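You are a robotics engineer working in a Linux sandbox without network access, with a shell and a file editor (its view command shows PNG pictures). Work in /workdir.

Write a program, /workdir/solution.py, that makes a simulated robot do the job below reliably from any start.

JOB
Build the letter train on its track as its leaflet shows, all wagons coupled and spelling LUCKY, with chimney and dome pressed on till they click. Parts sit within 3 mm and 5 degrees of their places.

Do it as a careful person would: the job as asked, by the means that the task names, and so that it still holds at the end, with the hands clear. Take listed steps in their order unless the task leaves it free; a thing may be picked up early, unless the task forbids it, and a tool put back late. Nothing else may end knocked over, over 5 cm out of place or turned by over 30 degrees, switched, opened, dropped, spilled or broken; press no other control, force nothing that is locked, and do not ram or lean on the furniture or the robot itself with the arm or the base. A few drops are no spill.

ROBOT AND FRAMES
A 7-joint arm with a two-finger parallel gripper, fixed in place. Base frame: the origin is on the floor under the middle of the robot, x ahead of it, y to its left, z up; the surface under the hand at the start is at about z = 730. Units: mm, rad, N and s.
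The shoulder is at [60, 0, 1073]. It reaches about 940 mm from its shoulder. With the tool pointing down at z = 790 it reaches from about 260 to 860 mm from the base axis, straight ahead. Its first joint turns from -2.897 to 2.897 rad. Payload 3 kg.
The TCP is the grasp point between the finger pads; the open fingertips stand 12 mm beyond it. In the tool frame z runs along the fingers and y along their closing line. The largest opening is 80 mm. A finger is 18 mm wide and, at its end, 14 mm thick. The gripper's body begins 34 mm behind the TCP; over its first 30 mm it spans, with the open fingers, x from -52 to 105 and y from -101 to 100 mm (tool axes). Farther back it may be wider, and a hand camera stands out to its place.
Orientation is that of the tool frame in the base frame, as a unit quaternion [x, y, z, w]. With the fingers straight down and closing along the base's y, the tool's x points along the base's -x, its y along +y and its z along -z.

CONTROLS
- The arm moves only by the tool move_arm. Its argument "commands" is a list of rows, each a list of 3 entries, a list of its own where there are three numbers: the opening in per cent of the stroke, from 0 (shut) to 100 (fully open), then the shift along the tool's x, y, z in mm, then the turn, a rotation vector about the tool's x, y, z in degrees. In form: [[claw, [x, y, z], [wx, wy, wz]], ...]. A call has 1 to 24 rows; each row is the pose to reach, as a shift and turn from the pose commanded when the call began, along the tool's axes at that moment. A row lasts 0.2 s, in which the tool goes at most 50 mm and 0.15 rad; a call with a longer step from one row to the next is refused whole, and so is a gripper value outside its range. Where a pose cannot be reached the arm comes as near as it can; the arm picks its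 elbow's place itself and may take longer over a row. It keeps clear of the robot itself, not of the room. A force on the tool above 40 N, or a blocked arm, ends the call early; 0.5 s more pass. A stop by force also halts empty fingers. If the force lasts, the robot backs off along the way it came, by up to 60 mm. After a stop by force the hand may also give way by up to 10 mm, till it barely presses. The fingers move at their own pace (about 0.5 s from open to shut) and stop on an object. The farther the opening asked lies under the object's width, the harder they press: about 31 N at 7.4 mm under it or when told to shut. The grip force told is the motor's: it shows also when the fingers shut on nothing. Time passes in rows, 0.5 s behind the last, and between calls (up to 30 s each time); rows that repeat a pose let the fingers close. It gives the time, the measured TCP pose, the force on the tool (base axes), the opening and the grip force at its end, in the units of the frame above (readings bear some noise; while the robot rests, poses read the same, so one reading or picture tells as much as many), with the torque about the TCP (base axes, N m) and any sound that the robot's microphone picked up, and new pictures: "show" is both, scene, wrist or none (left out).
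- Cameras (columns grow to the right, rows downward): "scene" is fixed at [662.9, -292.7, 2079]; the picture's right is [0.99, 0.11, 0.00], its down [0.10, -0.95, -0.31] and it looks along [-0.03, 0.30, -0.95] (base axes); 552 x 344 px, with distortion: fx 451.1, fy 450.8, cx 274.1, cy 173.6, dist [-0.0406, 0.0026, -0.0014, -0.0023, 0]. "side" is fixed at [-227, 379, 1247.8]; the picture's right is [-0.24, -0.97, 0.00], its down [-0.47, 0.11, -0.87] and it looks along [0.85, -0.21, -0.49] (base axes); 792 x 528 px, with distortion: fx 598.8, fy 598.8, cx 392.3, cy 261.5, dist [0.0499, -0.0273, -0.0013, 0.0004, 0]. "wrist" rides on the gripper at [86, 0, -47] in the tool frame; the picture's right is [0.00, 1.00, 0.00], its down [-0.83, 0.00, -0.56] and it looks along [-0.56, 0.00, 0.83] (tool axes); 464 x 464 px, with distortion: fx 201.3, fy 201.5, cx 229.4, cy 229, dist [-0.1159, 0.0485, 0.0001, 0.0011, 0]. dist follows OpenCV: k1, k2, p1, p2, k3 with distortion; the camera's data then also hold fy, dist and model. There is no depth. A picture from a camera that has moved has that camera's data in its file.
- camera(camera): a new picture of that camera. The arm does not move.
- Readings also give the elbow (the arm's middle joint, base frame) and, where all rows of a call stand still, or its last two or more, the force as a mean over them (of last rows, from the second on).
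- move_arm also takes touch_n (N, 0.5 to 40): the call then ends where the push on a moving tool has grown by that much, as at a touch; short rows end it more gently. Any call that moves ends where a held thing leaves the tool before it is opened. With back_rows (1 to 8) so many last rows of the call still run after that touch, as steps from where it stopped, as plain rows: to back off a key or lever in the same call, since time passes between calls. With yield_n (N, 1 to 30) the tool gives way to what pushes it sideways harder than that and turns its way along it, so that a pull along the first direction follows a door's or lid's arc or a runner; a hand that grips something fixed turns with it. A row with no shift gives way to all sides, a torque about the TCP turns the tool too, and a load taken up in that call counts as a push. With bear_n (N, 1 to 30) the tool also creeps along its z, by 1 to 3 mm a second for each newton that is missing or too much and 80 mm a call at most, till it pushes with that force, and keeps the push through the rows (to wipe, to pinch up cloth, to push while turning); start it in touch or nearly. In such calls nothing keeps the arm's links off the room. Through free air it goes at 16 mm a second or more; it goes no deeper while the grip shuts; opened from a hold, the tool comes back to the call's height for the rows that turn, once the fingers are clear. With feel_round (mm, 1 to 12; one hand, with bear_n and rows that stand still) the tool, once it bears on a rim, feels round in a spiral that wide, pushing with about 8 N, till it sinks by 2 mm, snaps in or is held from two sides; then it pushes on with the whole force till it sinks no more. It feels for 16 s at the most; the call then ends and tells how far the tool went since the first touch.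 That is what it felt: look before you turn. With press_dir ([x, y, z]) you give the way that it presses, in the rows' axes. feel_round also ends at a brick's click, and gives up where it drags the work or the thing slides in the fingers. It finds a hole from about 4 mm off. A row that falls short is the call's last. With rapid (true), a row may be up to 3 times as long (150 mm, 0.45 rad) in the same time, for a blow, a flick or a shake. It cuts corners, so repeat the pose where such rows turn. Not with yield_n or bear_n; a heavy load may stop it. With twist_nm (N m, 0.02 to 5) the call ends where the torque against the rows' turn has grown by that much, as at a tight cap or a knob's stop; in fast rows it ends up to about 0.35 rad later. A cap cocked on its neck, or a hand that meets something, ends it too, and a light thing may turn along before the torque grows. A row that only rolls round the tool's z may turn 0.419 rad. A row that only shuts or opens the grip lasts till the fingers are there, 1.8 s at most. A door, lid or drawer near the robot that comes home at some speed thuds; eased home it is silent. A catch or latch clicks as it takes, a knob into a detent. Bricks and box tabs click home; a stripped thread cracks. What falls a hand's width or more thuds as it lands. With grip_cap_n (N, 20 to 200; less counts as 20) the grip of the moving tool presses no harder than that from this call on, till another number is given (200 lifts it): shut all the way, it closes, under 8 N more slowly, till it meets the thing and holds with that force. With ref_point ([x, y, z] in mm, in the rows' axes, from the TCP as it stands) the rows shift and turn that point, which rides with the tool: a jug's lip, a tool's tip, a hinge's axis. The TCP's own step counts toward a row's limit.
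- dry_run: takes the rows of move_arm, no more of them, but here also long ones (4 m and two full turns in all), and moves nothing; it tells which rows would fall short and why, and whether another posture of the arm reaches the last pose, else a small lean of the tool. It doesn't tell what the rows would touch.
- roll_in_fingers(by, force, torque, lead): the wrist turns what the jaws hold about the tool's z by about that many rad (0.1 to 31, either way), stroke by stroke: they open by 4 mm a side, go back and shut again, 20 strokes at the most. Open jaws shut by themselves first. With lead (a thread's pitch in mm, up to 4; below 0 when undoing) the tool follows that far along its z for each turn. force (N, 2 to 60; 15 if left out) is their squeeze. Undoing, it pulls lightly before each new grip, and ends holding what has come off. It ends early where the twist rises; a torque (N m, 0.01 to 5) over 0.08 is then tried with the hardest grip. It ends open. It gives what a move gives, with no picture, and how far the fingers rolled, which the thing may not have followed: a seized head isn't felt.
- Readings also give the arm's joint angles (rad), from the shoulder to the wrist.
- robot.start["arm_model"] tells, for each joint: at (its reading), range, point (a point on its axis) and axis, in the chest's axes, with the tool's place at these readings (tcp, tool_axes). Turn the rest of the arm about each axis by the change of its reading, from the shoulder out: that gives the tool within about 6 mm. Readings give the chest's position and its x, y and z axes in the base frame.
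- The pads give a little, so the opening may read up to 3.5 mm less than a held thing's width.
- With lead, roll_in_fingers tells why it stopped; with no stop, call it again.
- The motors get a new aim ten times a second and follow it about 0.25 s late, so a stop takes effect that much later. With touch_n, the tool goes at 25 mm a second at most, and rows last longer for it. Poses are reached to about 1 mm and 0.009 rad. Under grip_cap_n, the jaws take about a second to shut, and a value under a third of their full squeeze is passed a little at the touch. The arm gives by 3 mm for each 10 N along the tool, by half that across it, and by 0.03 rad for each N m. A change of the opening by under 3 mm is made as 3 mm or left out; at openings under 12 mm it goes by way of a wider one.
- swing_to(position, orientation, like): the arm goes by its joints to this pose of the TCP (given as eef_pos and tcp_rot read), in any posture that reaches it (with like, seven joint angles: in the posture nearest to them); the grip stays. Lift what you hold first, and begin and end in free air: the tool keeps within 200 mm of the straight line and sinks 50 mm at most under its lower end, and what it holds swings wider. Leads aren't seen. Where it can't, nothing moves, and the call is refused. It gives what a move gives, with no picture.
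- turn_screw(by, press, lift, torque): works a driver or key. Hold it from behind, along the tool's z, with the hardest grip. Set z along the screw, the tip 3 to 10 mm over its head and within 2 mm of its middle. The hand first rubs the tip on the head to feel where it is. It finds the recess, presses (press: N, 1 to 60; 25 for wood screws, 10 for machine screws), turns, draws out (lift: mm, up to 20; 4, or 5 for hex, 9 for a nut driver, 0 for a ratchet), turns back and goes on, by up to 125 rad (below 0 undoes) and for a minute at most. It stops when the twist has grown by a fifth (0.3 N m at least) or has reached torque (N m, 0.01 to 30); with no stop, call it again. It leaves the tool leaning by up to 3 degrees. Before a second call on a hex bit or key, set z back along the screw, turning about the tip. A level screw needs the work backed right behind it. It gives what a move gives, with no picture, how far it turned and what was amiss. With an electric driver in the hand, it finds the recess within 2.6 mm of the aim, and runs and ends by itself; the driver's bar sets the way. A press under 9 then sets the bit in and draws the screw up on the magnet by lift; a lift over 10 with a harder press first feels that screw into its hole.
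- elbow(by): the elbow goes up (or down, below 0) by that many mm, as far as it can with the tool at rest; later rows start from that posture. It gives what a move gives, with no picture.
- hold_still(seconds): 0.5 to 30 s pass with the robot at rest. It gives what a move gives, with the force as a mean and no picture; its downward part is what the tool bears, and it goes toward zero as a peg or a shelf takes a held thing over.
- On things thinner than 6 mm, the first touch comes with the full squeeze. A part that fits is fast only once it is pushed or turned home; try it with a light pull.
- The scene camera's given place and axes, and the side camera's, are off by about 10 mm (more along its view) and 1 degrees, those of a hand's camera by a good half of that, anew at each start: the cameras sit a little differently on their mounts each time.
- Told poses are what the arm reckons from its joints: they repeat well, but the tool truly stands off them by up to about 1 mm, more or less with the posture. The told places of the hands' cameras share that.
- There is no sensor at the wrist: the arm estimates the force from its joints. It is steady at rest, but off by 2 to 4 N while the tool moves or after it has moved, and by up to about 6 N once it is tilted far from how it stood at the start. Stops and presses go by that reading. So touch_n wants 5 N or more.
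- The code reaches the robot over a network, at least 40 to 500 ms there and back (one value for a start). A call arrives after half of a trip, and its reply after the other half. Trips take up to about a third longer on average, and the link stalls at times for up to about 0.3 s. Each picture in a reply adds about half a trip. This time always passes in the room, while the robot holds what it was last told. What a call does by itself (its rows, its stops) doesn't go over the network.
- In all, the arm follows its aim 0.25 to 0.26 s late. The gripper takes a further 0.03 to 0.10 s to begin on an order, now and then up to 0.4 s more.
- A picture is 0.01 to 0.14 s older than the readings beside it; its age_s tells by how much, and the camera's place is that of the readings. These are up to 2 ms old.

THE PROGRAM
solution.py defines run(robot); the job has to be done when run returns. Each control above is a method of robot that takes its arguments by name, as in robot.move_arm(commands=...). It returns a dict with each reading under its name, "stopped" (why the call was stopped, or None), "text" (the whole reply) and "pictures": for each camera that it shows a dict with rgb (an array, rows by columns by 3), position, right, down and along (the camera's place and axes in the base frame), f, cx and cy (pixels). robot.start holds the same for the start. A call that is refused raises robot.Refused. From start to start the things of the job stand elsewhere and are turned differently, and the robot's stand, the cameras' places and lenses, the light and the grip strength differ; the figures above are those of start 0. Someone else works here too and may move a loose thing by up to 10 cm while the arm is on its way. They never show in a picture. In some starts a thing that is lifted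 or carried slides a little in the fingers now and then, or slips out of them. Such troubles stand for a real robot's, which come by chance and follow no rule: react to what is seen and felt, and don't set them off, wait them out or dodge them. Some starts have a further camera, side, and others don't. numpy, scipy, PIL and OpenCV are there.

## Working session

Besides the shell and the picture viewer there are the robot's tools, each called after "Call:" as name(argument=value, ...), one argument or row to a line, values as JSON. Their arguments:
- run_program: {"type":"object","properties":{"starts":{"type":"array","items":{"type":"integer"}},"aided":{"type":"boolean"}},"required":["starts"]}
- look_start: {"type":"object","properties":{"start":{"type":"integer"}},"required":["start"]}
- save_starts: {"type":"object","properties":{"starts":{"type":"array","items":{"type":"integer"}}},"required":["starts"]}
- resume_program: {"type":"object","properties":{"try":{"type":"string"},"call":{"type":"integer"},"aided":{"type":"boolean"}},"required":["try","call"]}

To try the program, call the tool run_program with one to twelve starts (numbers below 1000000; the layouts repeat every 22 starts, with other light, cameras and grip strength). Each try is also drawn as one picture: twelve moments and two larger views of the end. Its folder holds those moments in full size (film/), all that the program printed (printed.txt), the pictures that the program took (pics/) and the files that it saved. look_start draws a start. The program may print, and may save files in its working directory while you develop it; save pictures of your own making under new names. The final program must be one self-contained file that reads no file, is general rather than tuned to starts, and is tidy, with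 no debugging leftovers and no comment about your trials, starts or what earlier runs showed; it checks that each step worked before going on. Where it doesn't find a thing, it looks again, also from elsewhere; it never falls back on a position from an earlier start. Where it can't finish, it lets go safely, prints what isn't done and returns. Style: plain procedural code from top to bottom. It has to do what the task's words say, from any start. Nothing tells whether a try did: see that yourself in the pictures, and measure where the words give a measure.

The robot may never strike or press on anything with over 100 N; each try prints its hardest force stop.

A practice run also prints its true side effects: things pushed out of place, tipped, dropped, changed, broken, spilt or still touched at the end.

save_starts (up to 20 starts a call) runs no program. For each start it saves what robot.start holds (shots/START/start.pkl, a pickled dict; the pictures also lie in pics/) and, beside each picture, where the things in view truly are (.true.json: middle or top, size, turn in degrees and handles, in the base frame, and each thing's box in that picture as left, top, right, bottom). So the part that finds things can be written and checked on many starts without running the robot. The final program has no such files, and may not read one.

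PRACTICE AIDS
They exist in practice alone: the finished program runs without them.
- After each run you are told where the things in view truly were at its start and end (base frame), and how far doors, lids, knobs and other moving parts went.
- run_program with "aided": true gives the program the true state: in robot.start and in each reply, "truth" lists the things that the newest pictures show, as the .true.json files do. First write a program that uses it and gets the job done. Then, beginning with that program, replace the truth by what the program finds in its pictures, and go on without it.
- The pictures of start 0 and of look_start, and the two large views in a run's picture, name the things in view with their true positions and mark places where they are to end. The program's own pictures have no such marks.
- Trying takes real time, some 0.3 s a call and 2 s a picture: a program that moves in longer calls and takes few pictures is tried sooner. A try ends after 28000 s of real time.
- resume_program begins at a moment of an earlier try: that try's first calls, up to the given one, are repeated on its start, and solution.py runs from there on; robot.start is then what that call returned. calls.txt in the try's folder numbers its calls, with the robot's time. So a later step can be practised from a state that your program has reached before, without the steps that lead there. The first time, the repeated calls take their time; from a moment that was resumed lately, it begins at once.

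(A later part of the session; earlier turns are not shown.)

```bash
cd /workdir && cat src/c4_find.py src/e_look.py
```

```text
# ---------------------------------------------------------------- finding things

PADS = np.array([(3, -44.6, 3.3), (3, 44.6, 3.3)])
LEVEL = stiffness((30, 30, .6), (.06, .06, 10))
ROTATIONS = Rotation.random(1500, random_state=1).as_matrix()
FLIPS = frame(rotation=[np.eye(3), *(turn(axis, angle) for axis in (X, Y, Z) for angle in (90, 180, 270)),
                        *(turn(axis, 180) for axis in (X + Y, X - Y))])


def placed(cell, *besides):
    """The things whose poses are known, other than the given ones."""
    return [thing for thing in cell.things if thing.pose is not None and not any(thing is one for one in besides)]


def prepare(cell, view):
    """Brings a picture of the hand camera in line with what is known of its mount and colour cast."""
    view.pose = view.told @ cell.mount
    tool = view.told @ inverse(cell.lens)
    hidden = np.zeros(view.image.shape[:2], np.uint8)
    draw_hulls(hidden, view, tool, [solid.corners for solid in hand_solids(view.width, 1)[:6]])
    palm = project(view, apply(inverse(view.pose) @ tool, grid([20], np.arange(-90, 91, 10), [-33])))
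    cv2.fillPoly(hidden, [np.vstack([palm, view.size * (2, 2), view.size * (-1, 2)]).astype(np.int32)], 1)
    view.hidden = cv2.dilate(hidden, np.ones((5, 5))) > 0
    label_pixels(view, cell.white)
    rays = rays_of(view, grid(np.arange(0, view.size[1], 4), np.arange(0, view.size[0], 4))[:, ::-1] + 1.5)
    for thing in placed(cell):
        if thing.model.paint in (BOARD, WOOD):
            seen = inverse(thing.pose) @ view.pose
            wooden = np.isfinite(cast(thing.model, seen[:3, 3], rays @ seen[:3, :3].T)[0]).astype(np.uint8)
            wooden = cv2.resize(cv2.erode(wooden.reshape(-1, (view.size[0] + 3) // 4), None), view.size)
            view.labels[(wooden > 0) & (view.labels == GREY)] = BLACK
    return view


def mount_from_pads(cell, views):
    """A first correction of the hand camera's mount, from where the dark pads of the open fingers show."""
    light = np.array([view.image.max(2) / np.percentile(view.image[380:].max(2), 80) for view in views])
    dark = cv2.morphologyEx((np.percentile(light, 85, axis=0) < .5).astype(np.uint8), cv2.MORPH_OPEN, np.ones((5, 5)))
    dark[:265], dark[390:] = 0, 0
    count, _, stats, centres = cv2.connectedComponentsWithStats(dark)
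    if count < 3:
        return np.eye(4)
    centres = centres[1 + np.argsort(-stats[1:, cv2.CC_STAT_AREA])[:2]]
    centres, shift = centres[np.argsort(centres[:, 0])], np.zeros(3)
    pads = apply(inverse(cell.lens), PADS)
    for _ in range(4):
        now = project(views[0], pads - shift).ravel()
        rates = np.stack([project(views[0], pads - shift - axis).ravel() - now for axis in np.eye(3)], 1)
        shift = shift + np.linalg.lstsq(rates, centres.ravel() - now, rcond=None)[0]
    return frame(shift) if length(shift) < 35 else np.eye(4)


def refine_mount(cell, views, reaches):
    """Fits the hand camera's mount and the poses of all things together."""
    things, first = placed(cell), cell.mount
    for count, reach in enumerate(reaches):
        if count % 2 == 0:
            visible = [(number, view, visible_edges(view, thing.model, thing.pose, placed(cell, thing))[0])
                       for number, thing in enumerate(things) for view in facing(views, thing.model, thing.pose, 8)]
        matrix, vector = np.zeros((6 + 6 * len(things),) * 2), np.zeros(6 + 6 * len(things))
        matrix[:6, :6] = stiffness(2, .6)
        vector[:6] = -matrix[:6, :6] @ untwist(inverse(first) @ cell.mount)
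        for number, thing in enumerate(things):
            own = slice(6 + 6 * number, 12 + 6 * number)
            matrix[own, own] = LEVEL if thing.model.flat else stiffness(3, 6)
            if thing.model.flat:
                vector[own] = -LEVEL @ untwist(inverse(levelled(thing.pose)) @ thing.pose)
        for number, view, index in visible:
            if len(index) > 4:
                more_matrix, more_vector, lever = edge_equations(view, things[number].model, things[number].pose, index, reach)
                link, own = np.c_[-lever, np.eye(6)], np.r_[0:6, 6 + 6 * number:12 + 6 * number]
                matrix[np.ix_(own, own)] += link.T @ more_matrix @ link
                vector[own] += link.T @ more_vector
        steps = twist(np.linalg.solve(matrix, vector).reshape(-1, 6))
        cell.mount = cell.mount @ steps[0]
        for thing, step in zip(things, steps[1:]):
            thing.pose = thing.pose @ step
        for view in views:
            view.pose = view.told @ cell.mount


def levelled(pose):
    return frame((*pose[:2, 3], TABLE), turn(Z, np.degrees(np.arctan2(pose[1, 0], pose[0, 0]))))


def facing(views, model, pose, count):
    """The views that show the most of a thing."""
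    shown = []
    for view in views:
        points = apply(inverse(view.pose) @ pose, model.probes.points[::7])
        pixels = np.clip(project(view, points), 0, view.size - 1).astype(int)
        free = (pixels > 0).all(1) & (pixels < view.size - 1).all(1) & ~view.hidden[pixels[:, 1], pixels[:, 0]]
        shown.append((free * (points[:, 2] > 20) / length(points)).mean())
    return [views[index] for index in np.argsort(shown)[::-1][:count] if shown[index] > .25 * max(shown) > 0]


def find_flat(model, views, guesses, others):
    """The best place for a flat thing near any of the guesses, and the share of it that the pictures bear out."""
    evidence = gather_evidence(views, model, others)
    poses, scores = climb(model, guesses, evidence, [(150, 15, 4), (40, 8, 2), (10, 4, 1), (5, 2, .5)])
    return poses[0], scores[0] / model.aspects.areas.max()


def level_poses(origin, xs, ys, headings):
    x, y, heading = grid(xs, ys, headings).T
    return origin @ frame(np.c_[x, y, 0 * x], turn(Z, heading))


def colour_peaks(model, evidence, bench, count):
    """Places over the bench at which the views agree on the model's main paint."""
    ranges = np.arange(-680, 620, 7), np.arange(-400, 200, 7), np.arange(7, 100, 12)
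    points = apply(bench, grid(*ranges))
    votes, watchers = 0, 1
    for item in evidence:
        seen = apply(inverse(item.view.pose), points).astype(np.float32)
        says = read_evidence(item, seen, model.paint) * np.minimum(300 / length(seen), 1) ** 2
        votes, watchers = votes + says, watchers + np.abs(says)
    votes = np.maximum(votes / watchers - .2, 0).reshape([len(values) for values in ranges])
    votes = ndimage.gaussian_filter(votes, .3 * model.radius / np.array([7, 7, 12]), mode="constant")
    peaks = np.flatnonzero((votes == ndimage.maximum_filter(votes, (5, 5, 9))) & (votes > max(.2 * votes.max(), .002)))
    return points[peaks[np.argsort(-votes.ravel()[peaks])[:count]]]


def distinct(model, poses, count):
    """The first of the poses that differ from one another."""
    kept = []
    for pose in poses:
        distances, angles = gap(pose @ model.twins, np.array(kept).reshape(-1, 1, 4, 4))
        if len(kept) < count and not ((distances < 7) & (angles < 20)).any():
            kept.append(pose)
    return kept


def judge(model, pose, views, others, evidence):
    """How well a pose explains the pictures: a merit to compare poses by, and the shares of paint and edges found."""
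    area = rate(model, pose[None], evidence)[0]
    shown = rate(model, pose[None], [Bag(view=item.view, maps=np.abs(item.maps), offsets=item.offsets) for item in evidence])[0]
    gain, edges = edge_support(model, pose, views, others)
    scale = sum(view.focal[0] / length(apply(pose, model.middle) - view.pose[:3, 3]) for view in views)
    return Bag(pose=pose, merit=area / 8 + gain / scale, paint=area / max(shown, 1), edges=edges,
               shown=shown / model.aspects.areas.mean())


def best_fit(model, poses, views, others, evidence):
    fits = [judge(model, refine(model, pose, views, others), views, others, evidence) for pose in poses]
    return max(fits, key=lambda fit: fit.merit)


def search_near(model, place, views, others, evidence):
    """The best pose of a part near a place, however it is turned."""
    views = facing(views, model, frame(place - model.middle), 6)
    evidence = [item for item in evidence if any(item.view is view for view in views)]
    if not views:
        return None
    rotations = np.vstack([ROTATIONS[:300 if model.round else None], turn(Z, np.arange(0, 360, 10))])
    poses = frame(place, rotations) @ frame(-model.middle)
    poses = climb(model, poses, evidence[:4], [(200, 4, 8), (60, 3, 8), (30, 2, 5)])[0]
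    flipped = poses[0] @ frame(model.middle) @ FLIPS @ frame(-model.middle)
    poses = np.vstack([distinct(model, poses, 8), flipped])
    poses, scores = climb(model, poses, evidence, [(20, 3, 6), (20, 2, 4), (12, 1, 3), (12, .7, 2)])
    fit = best_fit(model, distinct(model, poses[scores >= scores[0] - .2 * abs(scores[0])], 5), views, others, evidence)
    upright = frame(apply(fit.pose, model.middle), levelled(fit.pose)[:3, :3]) @ frame(-model.middle)
    grounded = [frame((*upright[:2, 3], height), upright[:3, :3]) for height in (TABLE - model.low[2], TABLE + BOARD_TOP)]
    return best_fit(model, [fit.pose, fit.pose @ frame(rotation=turn(Z, 180)), *grounded], views, others, evidence)


def search(cell, thing, views, tries=3):
    """The best fit of a part anywhere on the bench, among the pixels that no other thing explains."""
    others = placed(cell, thing)
    evidence = gather_evidence(views, thing.model, others)
    fits = [search_near(thing.model, place, views, others, evidence)
            for place in colour_peaks(thing.model, evidence, cell.bench, tries)]
    heights = map_heights(cell, 4, [thing])
    resting = [fit for fit in fits if fit and headroom(heights, fit.pose[None], thing.model.probes.points)[0] < 8]
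    return max(resting, key=lambda fit: fit.merit, default=None)


# ---------------------------------------------------------------- looking

STATIONS = np.array([(-440, -150), (-235, -150), (-30, -150), (175, -150), (380, -150), (540, -120), (400, 20),
                     (130, 0), (-130, 0), (-400, 20), (-600, -150)])


def take_view(cell):
    view = make_view(cell.robot.camera(camera="wrist")["pictures"]["wrist"])
    view.width = cell.width
    return prepare(cell, view)


def inspect(cell, target, distance, count, earlier=()):
    """Pictures of a point from about that distance, from sides that differ as much as the arm allows."""
    bearing, rise, offset, scale = grid(np.arange(0, 360, 15), (35, 50, 65, 80), (6, 22, 38), (1, 1.4)).T
    lean = 90 - rise - offset
    rotations = turn(Z, bearing) @ turn(Y, 180 - lean)
    sights = rotations @ np.stack([-np.sin(np.radians(offset)), 0 * offset, np.cos(np.radians(offset))], 1)[..., None]
    sights = sights[..., 0]
    eyes = target - sights * distance * scale[:, None]
    poses = frame(eyes - rotations @ cell.lens[:3, 3], rotations)
    joints, strain = solve_joints(cell.arm, poses)
    heights = map_heights(cell, 10)
    way = target + np.linspace(.3, .7, 20)[:, None, None] * (eyes - target)
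    hidden = (way[..., 2] < heights[map_cells(way)] - 12).any(0)
    cost = strain + np.abs(lean) / 50 + np.abs(rise - 52) / 50 + 2 * (scale - 1) + 2 * hidden
    cost[headroom(heights, poses, carried_points(cell)) < 14] = np.inf
    used, views = [unit(target - view.told[:3, 3]) for view in earlier], []
    for _ in range(count + 3):
        if len(views) == count or not np.isfinite(cost).any():
            break
        alike = np.max([np.maximum(sights @ sight, .45) for sight in used], 0) if used else 0
        best = np.argmin(cost + 6 * alike + .25 * length(joints - cell.joints))
        cost[best] = np.inf
        if travel(cell, poses[best], joints[best]):
            views.append(take_view(cell))
            used.append(sights[best])
    return views


def parts_of(cell):
    return [thing for thing in cell.things if not thing.model.flat]


def middle_of(thing):
    return apply(thing.pose, thing.model.middle)


def is_sound(fit):
    return fit is not None and fit.paint > .15 and fit.edges > .45


def refit(cell, thing, views, firm=None, reaches=(5, 4, 3, 2, 2)):
    """A fit of a thing about where it is thought to be; None if the views don't show that place."""
    model, others = thing.model, placed(cell, thing)
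    views = facing(views, model, thing.pose, 6)
    if views:
        pose = refine(model, thing.pose, views, others, firm, reaches)
        return judge(model, pose, views, others, gather_evidence(views, model, others))


def update(cell, thing, views, firm=None):
    """Corrects a thing's pose from the views; False if they don't bear it out."""
    fit = refit(cell, thing, views, firm)
    if is_sound(fit):
        thing.pose = fit.pose
    return is_sound(fit)


def examine(cell, part):
    """Takes close pictures of a part and finds anew how it lies; it is lost if it isn't there."""
    model, others, place = part.model, placed(cell, part), middle_of(part)
    set_opening(cell, 80)
    views = inspect(cell, place, 105 + model.radius, 3)
    fits = [refit(cell, part, views), search_near(model, place, views, others, gather_evidence(views, model, others))]
    fit = max(filter(None, fits), key=lambda fit: fit.merit, default=None)
    if is_sound(fit):
        part.pose = fit.pose
    else:
        lose(part)
    return is_sound(fit)


def find_bench(cell):
    """The track's rough place, as a frame that has the robot on its -y side. None if no picture shows it."""
    span = np.arange(-900, 901, 40)
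    guesses = level_poses(frame(Z * TABLE), span, span, np.arange(0, 360, 12))
    guesses = guesses[np.abs(length(guesses[:, :2, 3]) - 600) < 330]
    pictures = list(cell.robot.start["pictures"].values())
    for bearing in (40, -10, -60, 90, None):
        views = [make_view(picture) for picture in pictures]
        for view in views:
            view.hidden = np.zeros(view.image.shape[:2], bool)
            label_pixels(view, find_white([view]))
        pose, share = find_flat(cell.models["track"], views, guesses, [])
        if share > .13:
            return pose @ frame(rotation=turn(Z, 180 * (apply(inverse(pose), cell.arm.shoulder)[1] > 0)))
        if bearing is not None:
            lookout = frame(rotation=turn(Z, bearing)) @ frame((430, 0, 1150), turn(Y, 180) @ turn(Z, 180))
            travel(cell, lookout, solve_joints(cell.arm, lookout[None])[0][0])
            pictures = [cell.robot.camera(camera=name)["pictures"][name] for name in ("scene", "wrist")]


def tour(cell, stations):
    """Pictures of these (x, y) of the bench."""
    return [view for x, y in stations for view in inspect(cell, apply(cell.bench, (x, y, 25)), 260, 3)]


def find_furniture(cell, views):
    """Finds the track, the two boards and the leaflet. False if one of them doesn't show."""
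    for name, xs, ys, headings in (
            ("track", np.arange(-140, 141, 20), np.arange(-120, 121, 20), (-12, 0, 12, 168, 180, 192)),
            ("engine board", np.arange(-560, -100, 25), np.arange(-300, -80, 25), np.arange(-18, 19, 6)),
            ("letter board", np.arange(-100, 380, 25), np.arange(-300, -80, 25), np.arange(-18, 19, 6)),
            ("leaflet", np.arange(-300, 301, 25), np.arange(20, 260, 20), np.arange(-18, 19, 6))):
        thing = named(cell, name)[0]
        model, others = thing.model, placed(cell, thing)
        pose, share = find_flat(model, views, level_poses(cell.bench, xs, ys, headings), others)
        thing.pose = refine(model, pose, facing(views, model, pose, 8), others, LEVEL, (8, 6, 4, 3))
        if share < (.02 if name == "leaflet" else .08):
            return False
    return True


def take_stock(cell, views):
    """Drops the poses that the views speak against, and searches them for every part that is missing."""
    for part in parts_of(cell):
        if part.pose is not None and part is not cell.held:
            fit = refit(cell, part, views)
            if fit and fit.shown > .3 and fit.paint < 0 and fit.edges < .45:
                lose(part)
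    for part in parts_of(cell):
        if part.pose is None:
            fit = search(cell, part, views)
            if fit and fit.edges > .2 and fit.merit > 0:
                part.pose, part.doubtful = fit.pose, fit.edges < .55 or fit.paint < .3
    for part in parts_of(cell):
        if part.pose is not None and part.doubtful:
            part.doubtful = False
            examine(cell, part)


def survey(cell):
    """Finds all things, and learns how the hand camera sits. False if the track can't be found."""
    cell.bench = find_bench(cell)
    if cell.bench is None:
        return False
    things = cell.things
    cell.things = [Bag(model=cell.models["leaflet"], pose=cell.bench @ frame((x, 60, 0))) for x in (-200, 200)]
    cell.things += [Bag(model=join_slab(), pose=cell.bench @ frame((x, y, 0))) for x, y in grid((-400, 0, 400), [-150])]
    views = tour(cell, STATIONS[:5])
    cell.things = things
    cell.white, cell.mount = find_white(views), mount_from_pads(cell, views)
    if not find_furniture(cell, [prepare(cell, view) for view in views]):
        return False
    refine_mount(cell, views, (5, 4, 3, 3, 2, 2))
    take_stock(cell, [prepare(cell, view) for view in views])
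    return True


def join_slab():
    return Bag(skin=Bag(points=grid(np.arange(-200, 200, 8), np.arange(-220, 220, 8), [80])), paint=None)


def look_for(cell, part):
    """Looks for a lost part: around where it was last seen, then all over the bench and beyond. True if found."""
    set_opening(cell, 80)
    stations = list(STATIONS)
    if part.last_seen is not None:
        last = apply(inverse(cell.bench), part.last_seen)[:2]
        stations = [last] + sorted(stations, key=lambda station: length(station - last))
    for station in stations:
        take_stock(cell, tour(cell, [station]))
        if part.pose is not None:
            return True
    return False


def named(cell, name):
    return [thing for thing in cell.things if thing.name == name]
```

```bash
cd /workdir && cat src/d_arm.py src/f_plan.py
```

```text
# ---------------------------------------------------------------- the arm and the room it has

MAP_CORNER, MAP_CELL, MAP_SIZE = np.array([-1000., -1200.]), 1.25, 1920


def make_arm(start):
    model = start["arm_model"]
    chest = frame(start["chest position"], np.array(start["chest axes"]).T)
    points = apply(chest, model["point"])
    tool = chest @ frame(model["tcp"], Rotation.from_matrix(np.array(model["tool_axes"]).T).as_matrix())
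    return Bag(at=np.array(model["at"]), limits=np.array(model["range"]).T, points=points, tool=tool,
               axes=unit(np.array(model["axis"]) @ chest[:3, :3].T), shoulder=points[0])


def forward(arm, joints):
    """For rows of joint angles: the tool's poses, how each joint would move it, and the wrist's centre."""
    link, points, axes = frame(np.zeros((len(joints), 3))), [], []
    for point, axis, change in zip(arm.points, arm.axes, (joints - arm.at).T):
        points.append(apply(link, point))
        axes.append(link[:, :3, :3] @ axis)
        swing = rotation_of(change[:, None] * axis)
        link = link @ frame(point - swing @ point, swing)
    tools, points, axes = link @ arm.tool, np.stack(points, 1), np.stack(axes, 1)
    return tools, np.concatenate([np.cross(axes, tools[:, None, :3, 3] - points) / 300, axes], 2), points[:, 5]


def converge(arm, goals, joints):
    """Joint angles for a stack of tool poses, found from a guess; and a strain that is inf where there are none."""
    low, high = arm.limits
    damping = np.diag([1e-4, 1e-4, .1, 1e-4, .005, 1e-4, 1e-4])
    for _ in range(20):
        tools, rates, _ = forward(arm, joints)
        miss = np.c_[(goals[:, :3, 3] - tools[:, :3, 3]) / 300,
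                     vector_of(goals[:, :3, :3] @ np.swapaxes(tools[:, :3, :3], 1, 2))]
        step = np.linalg.solve(rates @ np.swapaxes(rates, 1, 2) + damping, rates @ miss[..., None])[..., 0]
        joints = joints + step / np.maximum(np.abs(step).max(1, keepdims=True) / .5, 1)
        joints[:, 3] = np.maximum(joints[:, 3], .62)
    joints[:, 6] = (joints[:, 6] - low[6]) % (2 * np.pi) + low[6]
    spare = np.minimum(joints - low, high - joints).min(1)
    strain = (4 * np.maximum(1 - joints[:, 3], 0) + 4 * np.maximum(.4 - spare, 0) + 1.5 * np.abs(joints[:, 2])
              + .3 * np.abs(joints[:, 4]) + 2 * np.maximum(.3 - np.abs(joints[:, 5]), 0))
    return joints, np.where((length(miss) < .003) & (spare > .1), strain, np.inf)


def solve_joints(arm, goals):
    """Elbow-up joint angles for a stack of tool poses, and their strain."""
    wrists = goals[:, :3, 3] - 207 * goals[:, :3, 2] - arm.shoulder
    bearing = np.arctan2(wrists[:, 1], wrists[:, 0])
    local = rotation_of(-bearing[:, None] * Z) @ goals[:, :3, :3]
    spin = np.arctan2(local[:, 1, 0] + local[:, 0, 1], local[:, 1, 1] - local[:, 0, 0])
    roll = np.arctan2(local[:, 1, 2], -local[:, :, 2] @ unit((1, 0, .55)))
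    guess = np.tile([0, .4, 0, 1.7, 0, 1.04, 0], (len(goals), 1))
    guess[:, 0], guess[:, 6] = bearing, spin
    joints, strain = converge(arm, goals, guess)
    again = np.flatnonzero((strain > 1) & (goals[:, 2, 2] > -.94))
    guess[:, 4], guess[:, 5], guess[:, 6] = roll, .6, spin - .8 * roll
    other, other_strain = converge(arm, goals[again], guess[again])
    better = other_strain < strain[again]
    joints[again[better]], strain[again[better]] = other[better], other_strain[better]
    return joints, strain


def hand_solids(opening, margin=0.0):
    """Both fingers and the gripper's body in the tool frame."""
    solids = []
    for side in (-1, 1):
        def section(inner, outer, half, z):
            return rect(-half - margin, half + margin, side * (opening / 2 + inner - margin),
                        side * (opening / 2 + outer + margin), z)
        solids += [loft([section(0, 14, 9, 12), section(0, 14, 9, -6)]),
                   loft([section(5, 15, 9, -6), section(12, 27, 10.5, -24)]),
                   loft([section(5, 27, 10.5, -24), section(5, 27, 10.5, -34)])]
    return solids + [box(-19 - margin, 19 + margin, -103 - margin, 103 + margin, -130, -34 + margin)]


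def make_hand():
    """Points on one finger, and on all that rides above the fingers."""
    z, across, deep = grid((12, 9, 5, 1, -3, -6, -10, -15, -20, -24, -34), np.linspace(-1, 1, 5), np.linspace(0, 1, 4)).T
    half, inner, outer = (np.interp(z, (-24, -7, -6), sizes) for sizes in ((10.5, 9, 9), (12, 5, 0), (27, 15, 14)))
    finger = np.c_[across * half, inner + deep * (outer - inner), z]
    body = join("pale", hand_solids(0, 3)[6:] + [
        box(-56, -20, -20, 20, -88, -40), box(20, 70, -12, 12, -105, -60), box(68, 110, -22, 22, -90, -34),
        lathe((0, 0, 0), Z, [(-290, 55), (-100, 50)])])
    near, far = sample_skin(body, 7).points, sample_skin(body, 18).points
    return Bag(finger=finger, body=np.vstack([near[near[:, 2] > -62], far[far[:, 2] <= -62]]))


def hand_points(cell, opening):
    finger = cell.hand.finger + Y * opening / 2
    return np.vstack([finger, finger * (1, -1, 1), cell.hand.body])


def map_cells(points):
    cells = np.clip(((points[..., :2] - MAP_CORNER) / MAP_CELL).astype(int), 0, MAP_SIZE - 1)
    return cells[..., 0], cells[..., 1]


def map_heights(cell, margin, without=()):
    """The height of whatever stands within margin of each place."""
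    heights = np.full((MAP_SIZE, MAP_SIZE), cell.table, np.float32)
    for thing in cell.things:
        if thing.pose is not None and thing is not cell.held and not any(thing is other for other in without):
            points = apply(thing.pose, thing.model.skin.points)
            np.maximum.at(heights, map_cells(points), points[:, 2].astype(np.float32))
    cv2.circle(heights, [int(index) for index in map_cells(cell.arm.shoulder)[::-1]], int(150 / MAP_CELL), 1300, -1)
    size = 2 * round(margin / MAP_CELL) + 1
    return cv2.dilate(heights, cv2.getStructuringElement(cv2.MORPH_ELLIPSE, (size, size)))


def headroom(heights, poses, points):
    """How far the lowest of the points stays above the map, for each of a stack of poses."""
    rooms = [np.zeros(0)]
    for first in range(0, len(poses), 200):
        moved = apply(poses[first:first + 200], points)
        rooms.append((moved[..., 2] - heights[map_cells(moved)]).min(1))
    return np.concatenate(rooms)


def lose(thing):
    thing.last_seen, thing.pose, thing.seated = apply(thing.pose, thing.model.middle), None, False


def note(cell, reply):
    cell.reply, cell.joints, cell.width = reply, np.array(reply["joint angles"]), reply["width"]
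    cell.tool = frame(reply["eef_pos"], Rotation.from_quat(reply["tcp_rot"]).as_matrix())
    if cell.held and cell.width < 4:
        lose(cell.held)
        cell.held = None
    if cell.held:
        cell.held.pose = cell.tool @ cell.in_hand


def follow(cell, poses, **options):
    """Moves the tool through the poses, one to a row. False if the move was cut short."""
    origin, held = cell.tool, cell.held
    for first in range(0, len(poses), 24):
        stretch = np.array(poses[first:first + 24])
        rows = [[cell.opening * 1.25, step[:3].tolist(), np.degrees(step[3:]).tolist()]
                for step in untwist(inverse(origin) @ stretch)]
        note(cell, cell.robot.move_arm(commands=rows, **options))
        origin = stretch[-1]
        if cell.reply["stopped"] or cell.held is not held or gap(origin, cell.tool)[0] > 12:
            return False
    return True


def line(start, end, stride):
    """Poses at even steps on the straight way from start to end."""
    distance, angle = gap(start, end)
    count = int(max(distance / stride, angle / min(stride, 7))) + 1
    shares = np.arange(1, count + 1)[:, None] / count
    swing = vector_of(start[:3, :3].T @ end[:3, :3])
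    return frame(start[:3, 3] + shares * (end[:3, 3] - start[:3, 3]), start[:3, :3] @ rotation_of(shares * swing))


def glide(cell, goal, stride=20, **options):
    return follow(cell, line(cell.tool, goal, stride), **options)


def set_opening(cell, opening):
    if opening != cell.opening:
        cell.opening = opening
        follow(cell, [cell.tool])


def thin_out(poses):
    """As few of the closely spaced poses as the length of a row allows."""
    kept = [poses[0]]
    for pose, following in zip(poses[1:], poses[2:]):
        distance, angle = gap(kept[-1], following)
        if distance > 42 or angle > 7.5:
            kept.append(pose)
    return kept[1:] + [poses[-1]]


def carried_points(cell):
    """Points on the hand and on what it holds, in the tool frame."""
    load = [apply(cell.in_hand, cell.held.model.probes.points)] if cell.held else []
    return np.vstack([hand_points(cell, cell.width)] + load)


def route(cell, goal, joints):
    """Poses from here to goal: straight up, across as low as there is room, and straight down."""
    heights, points = map_heights(cell, 9), carried_points(cell)
    shares = np.linspace(0, 1, 8 + int(np.abs(joints - cell.joints) @ (50, 50, 50, 40, 25, 25, 20)))[:, None]
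    way = forward(cell.arm, cell.joints + shares * (joints - cell.joints))[0]
    misses = untwist(inverse(way[[0, -1]]) @ (cell.tool, goal))
    way = way @ twist(misses[0] + shares * (misses[1] - misses[0]))
    inward = unit((cell.arm.shoulder - way[:, :3, 3]) * (1, 1, 0)) * np.sin(np.pi * shares)
    ways = [shifted(way, bow * inward) for bow in (0, 50, 110)]
    needs = [way[:, 2, 3] + 9 - headroom(heights, way, points) for way in ways]
    best = np.argmin([need.max() + 20 * bow for bow, need in enumerate(needs)])
    across, short = ways[best], needs[best] > way[:, 2, 3]
    if not short.any():
        return thin_out(across) + [goal]
    across[:, 2, 3] = np.maximum(across[:, 2, 3], needs[best][short].max())
    return [*line(cell.tool, across[0], 30), across[0], *thin_out(across), across[-1], *line(across[-1], goal, 30), goal]


def travel(cell, goal, joints):
    """Takes the tool to goal. Where the arm's posture is in the way, it changes posture high above."""
    held = cell.held
    for attempt in range(2):
        follow(cell, route(cell, goal, joints))
        if cell.held is not held or length(cell.reply["contact_force"]) > 20:
            return False
        if gap(cell.tool, goal)[0] < 5 and gap(cell.tool, goal)[1] < 2:
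            return True
        if attempt == 0:
            glide(cell, shifted(cell.tool, Z * max(TABLE + 230 - cell.tool[2, 3], 10)))
            above = shifted(goal, Z * max(TABLE + 230 - goal[2, 3], 10))
            try:
                note(cell, cell.robot.swing_to(position=above[:3, 3].tolist(), like=joints.tolist(),
                                               orientation=Rotation.from_matrix(above[:3, :3]).as_quat().tolist()))
            except cell.robot.Refused:
                break
    return False


def settle(cell, goal, point, within):
    """Corrects the tool's pose till a point that rides with it is within that distance of where goal puts it."""
    for _ in range(4):
        if length(apply(cell.tool, point) - apply(goal, point)) < within and gap(cell.tool, goal)[1] < .7:
            break
        glide(cell, goal, 8)


# ---------------------------------------------------------------- grips and plans

def sample_grips(model):
    """Tool poses on a part at which both pads hold it firmly, with the width held, the opening needed and a cost."""
    centre = model.middle * Z
    reach = 6 * int(length(model.corners - centre).max() / 6 + 3)
    span = np.arange(-reach, reach + 1)
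    cells, pad = grid(span, span), grid(np.arange(-8, 9), np.arange(-8, 9))
    x, z = grid(span[12:-12:3], span[12:-12:2]).T.astype(int) + reach
    ceiling = np.interp(span - span[x, None], (-21, -20, 23, 24, 64, 65), (-40, -34, -34, -60, -60, -34))
    found = []
    for closing in (Y,) if model.round else (Y, -Y, X, -X, Z, -Z):
        along = Y if closing[2] else -Z
        down = np.c_[np.cross(closing, along), closing, along]
        origins = centre + cells @ down[:, ::2].T
        faces = np.array([100 - cast(model, origins + 100 * way, -way)[0].clip(0, 200) for way in (closing, -closing)])
        for pitch in turn(Y, np.arange(0, 360, 15)):
            source = np.clip(np.round(cells @ pitch[::2, ::2].T) + reach, 0, 2 * reach).astype(int)
            relief = faces[:, source @ (len(span), 1)].reshape(2, len(span), -1)
            inner, outer, shank, channel = (ndimage.maximum_filter(relief, (1, *size))
                                            for size in ((13, 13), (21, 21), (25, 29), (25, 1)))
            top, nearest = inner[:, x, z], np.where(relief[0] > -99, span, 999).min(1)
            channel = np.maximum.accumulate(channel, 2)[:, x, z + 11]
            opening = top.sum(0) + 2 * (channel - top).max(0) + 9
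            fits = ((outer[:, x, z] - top < .9) & (shank[:, x, np.maximum(z - 23, 0)] - top < 3.5)).all(0)
            fits &= (top.sum(0) > 8) & (opening < 79) & (nearest - span[z, None] > ceiling).all(1)
            under = relief[:, x[fits, None] + pad[:, 0].astype(int), z[fits, None] + pad[:, 1].astype(int)]
            touch = (under > top[:, fits, None] - .4).all(0)
            share = touch / np.maximum(touch.sum(1, keepdims=True), 1)
            middle = share @ pad
            spread = np.einsum("nk,ki,kj->nij", share, pad, pad) - middle[:, :, None] * middle[:, None]
            narrow, wide = np.sqrt(np.abs(np.linalg.eigvalsh(spread)) + 1e-6).T
            local = np.c_[span[x], (top[0] - top[1]) / 2, span[z]][fits]
            contact = centre + (local + np.insert(middle, 1, 0, 1)) @ (down @ pitch).T
            cost = 4 / wide + 2 / (narrow + 1) + length(middle) / 5 + length(contact[:, :2]) / 12 + contact[:, 2] / 60
            poses = frame(centre + (local - 3 * Z) @ (down @ pitch).T, down @ pitch)
            good = np.argsort(cost)[:(cost < min(cost.min(initial=9) + 2, 6.5)).sum()]
            good = good[wide[good] > 2.2][::1 + len(good) // 70]
            found.append((poses[good], top.sum(0)[fits][good], opening[fits][good], cost[good], 0 * good + len(found)))
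    return Bag(**dict(zip(("poses", "widths", "openings", "costs", "kinds"), map(np.concatenate, zip(*found)))))


def some(grips, index):
    return Bag(**{key: values[index] for key, values in vars(grips).items()})


def sample_rests(model):
    """The ways in which a part lies still, as poses on the plane z = 0."""
    centre = np.average(model.skin.points, 0, model.skin.areas)
    tipped = turn(Z, np.arange(0, 360, 30)) @ turn(X, 14) @ -Z
    rests = np.zeros((0, 4, 4))
    for down in ConvexHull(model.corners).equations[:, :3]:
        rotation = Rotation.align_vectors(-Z, down)[0].as_matrix()
        points = (model.corners - centre) @ rotation.T
        height = -points[:, 2].min()
        known = (rests[:, 2, :3] @ model.twins[:, :3, :3] @ -down > .95).any()
        square = np.abs(down).max() > .9 and down[2] < .5
        if square and not known and ((points @ tipped.T).max(0) > height - .05).all():
            rests = np.concatenate([rests, frame(Z * height - rotation @ centre, rotation)[None]])
    return steadied(model, rests)


def steadied(model, poses):
    """Spins a round part about its axis, so that its y is level."""
    spin = np.degrees(np.arctan2(poses[..., 2, 1], poses[..., 2, 0]))
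    return poses @ frame(rotation=turn(Z, spin)) if model.round else poses


def finger_room(cell, heights, tools, openings, step):
    fingers = [tools @ frame(side * Y * openings[:, None] / 2, turn(Z, 90 - 90 * side)) for side in (1, -1)]
    return np.minimum(*(headroom(heights, finger, cell.hand.finger[::step]) for finger in fingers))


def hand_room(cell, heights, tools, openings, step=1):
    """How far the hand stays above the map in each pose; step thins out the points tested."""
    return np.minimum(finger_room(cell, heights, tools, openings, step), headroom(heights, tools, cell.hand.body[::step]))


def rate_grips(cell, model, poses, grips, maps):
    """For each pose of a part and each grip: the best way for the arm to be there, and its cost (inf if none)."""
    tools = (steadied(model, poses)[:, None] @ model.twins)[:, None] @ grips.poses[:, None]
    shape, tools = tools.shape[:3], tools.reshape(-1, 4, 4)
    widths, openings = (np.broadcast_to(values[:, None], shape).ravel() for values in (grips.widths, grips.openings))
    lean = np.degrees(np.arccos(np.clip(-tools[:, 2, 2], -1, 1)))
    index = np.flatnonzero((lean < 77) & (np.abs(tools[:, 2, 1]) < .75))
    for back, spread, step in ((0, openings, 23), (0, widths, 1), (0, openings, 1), (15, openings, 3),
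                               (35, openings, 3), (55, openings, 3)):
        index = index[hand_room(cell, maps.tight, tools[index] @ frame(-back * Z), spread[index], step) > 1.2]
    costs, joints = np.full(len(tools), np.inf), np.zeros((len(tools), 7))
    joints[index], strain = solve_joints(cell.arm, tools[index])
    index, strain = index[np.isfinite(strain)], strain[np.isfinite(strain)]
    room = hand_room(cell, maps.wide, tools[index], openings[index], 2)
    costs[index] = strain + (lean[index] / 40) ** 2 + np.clip(4 - room, 0, 6) / 4
    wrists = forward(cell.arm, joints[index])[2]
    costs[index[wrists[:, 2] < maps.coarse[map_cells(wrists)] + 70]] = np.inf
    for tool in cell.shunned:
        distance, angle = gap(tools[index], tool)
        costs[index] += 4 * ((distance < 25) & (angle < 22))
    best = costs.reshape(shape).argmin(2) + np.arange(shape[0] * shape[1]).reshape(shape[:2]) * shape[2]
    return Bag(costs=costs[best], tools=tools[best], joints=joints[best])


def map_room(cell, without):
    tight, wide = map_heights(cell, 2, without), map_heights(cell, 6, without)
    return Bag(tight=tight, wide=wide, coarse=cv2.dilate(wide, np.ones((101, 101))))


def parking_places(cell, part):
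    """Places on the boards at which a part could be put down for a while."""
    model, places = part.model, []
    around, beside = map_heights(cell, model.radius + 8, [part]), map_heights(cell, 26, [part])
    for board in (thing for thing in placed(cell) if thing.model.paint == BOARD):
        def free(heights, spot):
            return heights[map_cells(apply(board.pose, spot))] < board.pose[2, 3] + BOARD_TOP + 3

        half = board.model.high[0] - model.radius - 8
        spots = grid(np.linspace(-half, half, 9), [max(model.radius - 85, -60)], [BOARD_TOP])
        spots = spots[free(around, spots)]
        for spot in spots[np.unique(np.linspace(0, len(spots) - 1, min(len(spots), 3)).astype(int))]:
            for rest in model.rests:
                headings = np.arange(0, 1 if model.round and rest[2, 2] > .9 else 360, 30)
                places += [Bag(base=board, offset=offset, entry=0) for offset in frame(spot, turn(Z, headings)) @ rest]
        for x, size in board.model.slots:
            if size == model.tenon and free(beside, (x, 51, BOARD_TOP)):
                places += [Bag(base=board, offset=offset, entry=10)
                           for offset in frame((x, 51, BOARD_TOP), turn(Z, np.array((0, 180))))]
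    return places


def poses_of(places):
    return np.array([place.base.pose @ place.offset for place in places])


def rate_picks(cell, part, grips, maps, twists):
    """Like rate_grips for a part as it lies, but also for grips that turn it a little as the fingers close."""
    middle = apply(part.pose, part.model.middle)
    poses = frame(middle, turn(Z, np.array(twists))) @ frame(-middle) @ part.pose
    ways = []
    for degrees, pose in zip(twists, poses):
        wider = some(grips, slice(None))
        wider.openings = np.minimum(grips.openings + abs(degrees) * .8, 80)
        way = some(rate_grips(cell, part.model, pose[None], wider, maps), 0)
        way.openings = wider.openings
        if degrees:
            index = np.flatnonzero(np.isfinite(way.costs))
            x, y, z = np.moveaxis(apply(inverse(way.tools[index]) @ part.pose, part.model.probes.points), -1, 0)
            struck = ((np.abs(x) < 13) & (z < 15) & (np.abs(y) > way.openings[index, None] / 2 - 4)) | (z < -31)
            way.costs[index] += np.where(struck.any(1), np.inf, 2 + abs(degrees) / 8)
        ways.append(way)
    best = np.argmin([way.costs for way in ways], 0), np.arange(len(grips.costs))
    return Bag(**{key: np.array([vars(way)[key] for way in ways])[best] for key in vars(ways[0])})


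def shortlist(cell, model, usable):
    """For each direction of the hand and each two situations, the best grip that would do in both."""
    grips, flat = model.grips, np.zeros((MAP_SIZE, MAP_SIZE), np.float32)
    usable = usable + [finger_room(cell, flat, rest @ twin @ grips.poses, grips.openings, 3) > 2
                       for rest in (*model.rests, np.eye(4)) for twin in model.twins[::12 if model.round else 1]]
    order, chosen = np.argsort(grips.costs), []
    for first, second in combinations(usable, 2):
        both = order[(first & second)[order]]
        chosen.append(both[np.unique(grips.kinds[both], return_index=True)[1]])
    return np.unique(np.concatenate(chosen))


def plan_move(cell, part, seat, maps):
    """The first grip on a part's way to its seat, and the places at which it may be set down.

    Where one grip can't take it there, the way leads over the boards, where the part is gripped anew.
    Without a seat, the part is just put out of the way.
    """
    model, places = part.model, [seat] if seat else []
    grips = grips_of(model)
    pick = rate_picks(cell, part, grips, maps, (0,))
    onward = rate_grips(cell, model, poses_of(places), grips, maps).costs[0] if seat else grips.costs + np.inf
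    remaining = np.zeros(len(places))
    if (pick.costs + grips.costs + onward).min() > 9:
        pick = rate_picks(cell, part, grips, maps, (0,) if model.round else (0, -15, 15, -30, 30))
        parkings = parking_places(cell, part)
        if parkings and np.isfinite(pick.costs).any():
            index = shortlist(cell, model, [np.isfinite(pick.costs), np.isfinite(onward)])
            there = rate_grips(cell, model, poses_of(parkings), some(grips, index), maps).costs
            ahead = np.full(len(parkings), np.inf if seat else 0)
            for _ in range(4):
                onward[index] = np.minimum(onward[index], (there + ahead[:, None]).min(0))
                ahead = np.minimum(ahead, 3 + (there + (grips.costs + onward)[index]).min(1, initial=np.inf))
            places, remaining = places + parkings, np.r_[remaining, ahead]
    total = pick.costs + grips.costs + onward
    best = total.argmin()
    if np.isfinite(total[best]):
        return Bag(grip=some(grips, [best]), pick=some(pick, best), cost=total[best], places=places, remaining=remaining)


def choose_place(cell, part, plan, grip, maps):
    """The best of a plan's places for a part held in this grip, with the tool's pose and the joints for it."""
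    ways = rate_grips(cell, part.model, poses_of(plan.places), grip, maps)
    best = (ways.costs[:, 0] + plan.remaining).argmin()
    if np.isfinite(ways.costs[best, 0]):
        place, way = plan.places[best], some(ways, (best, 0))
        offset = inverse(place.base.pose) @ way.tools @ inverse(grip.poses[0])
        return Bag(base=place.base, offset=offset, entry=place.entry, joints=way.joints, asked=place)


def grips_of(model):
    if model.grips is None:
        model.grips, model.rests = sample_grips(model), sample_rests(model)
    return model.grips
```

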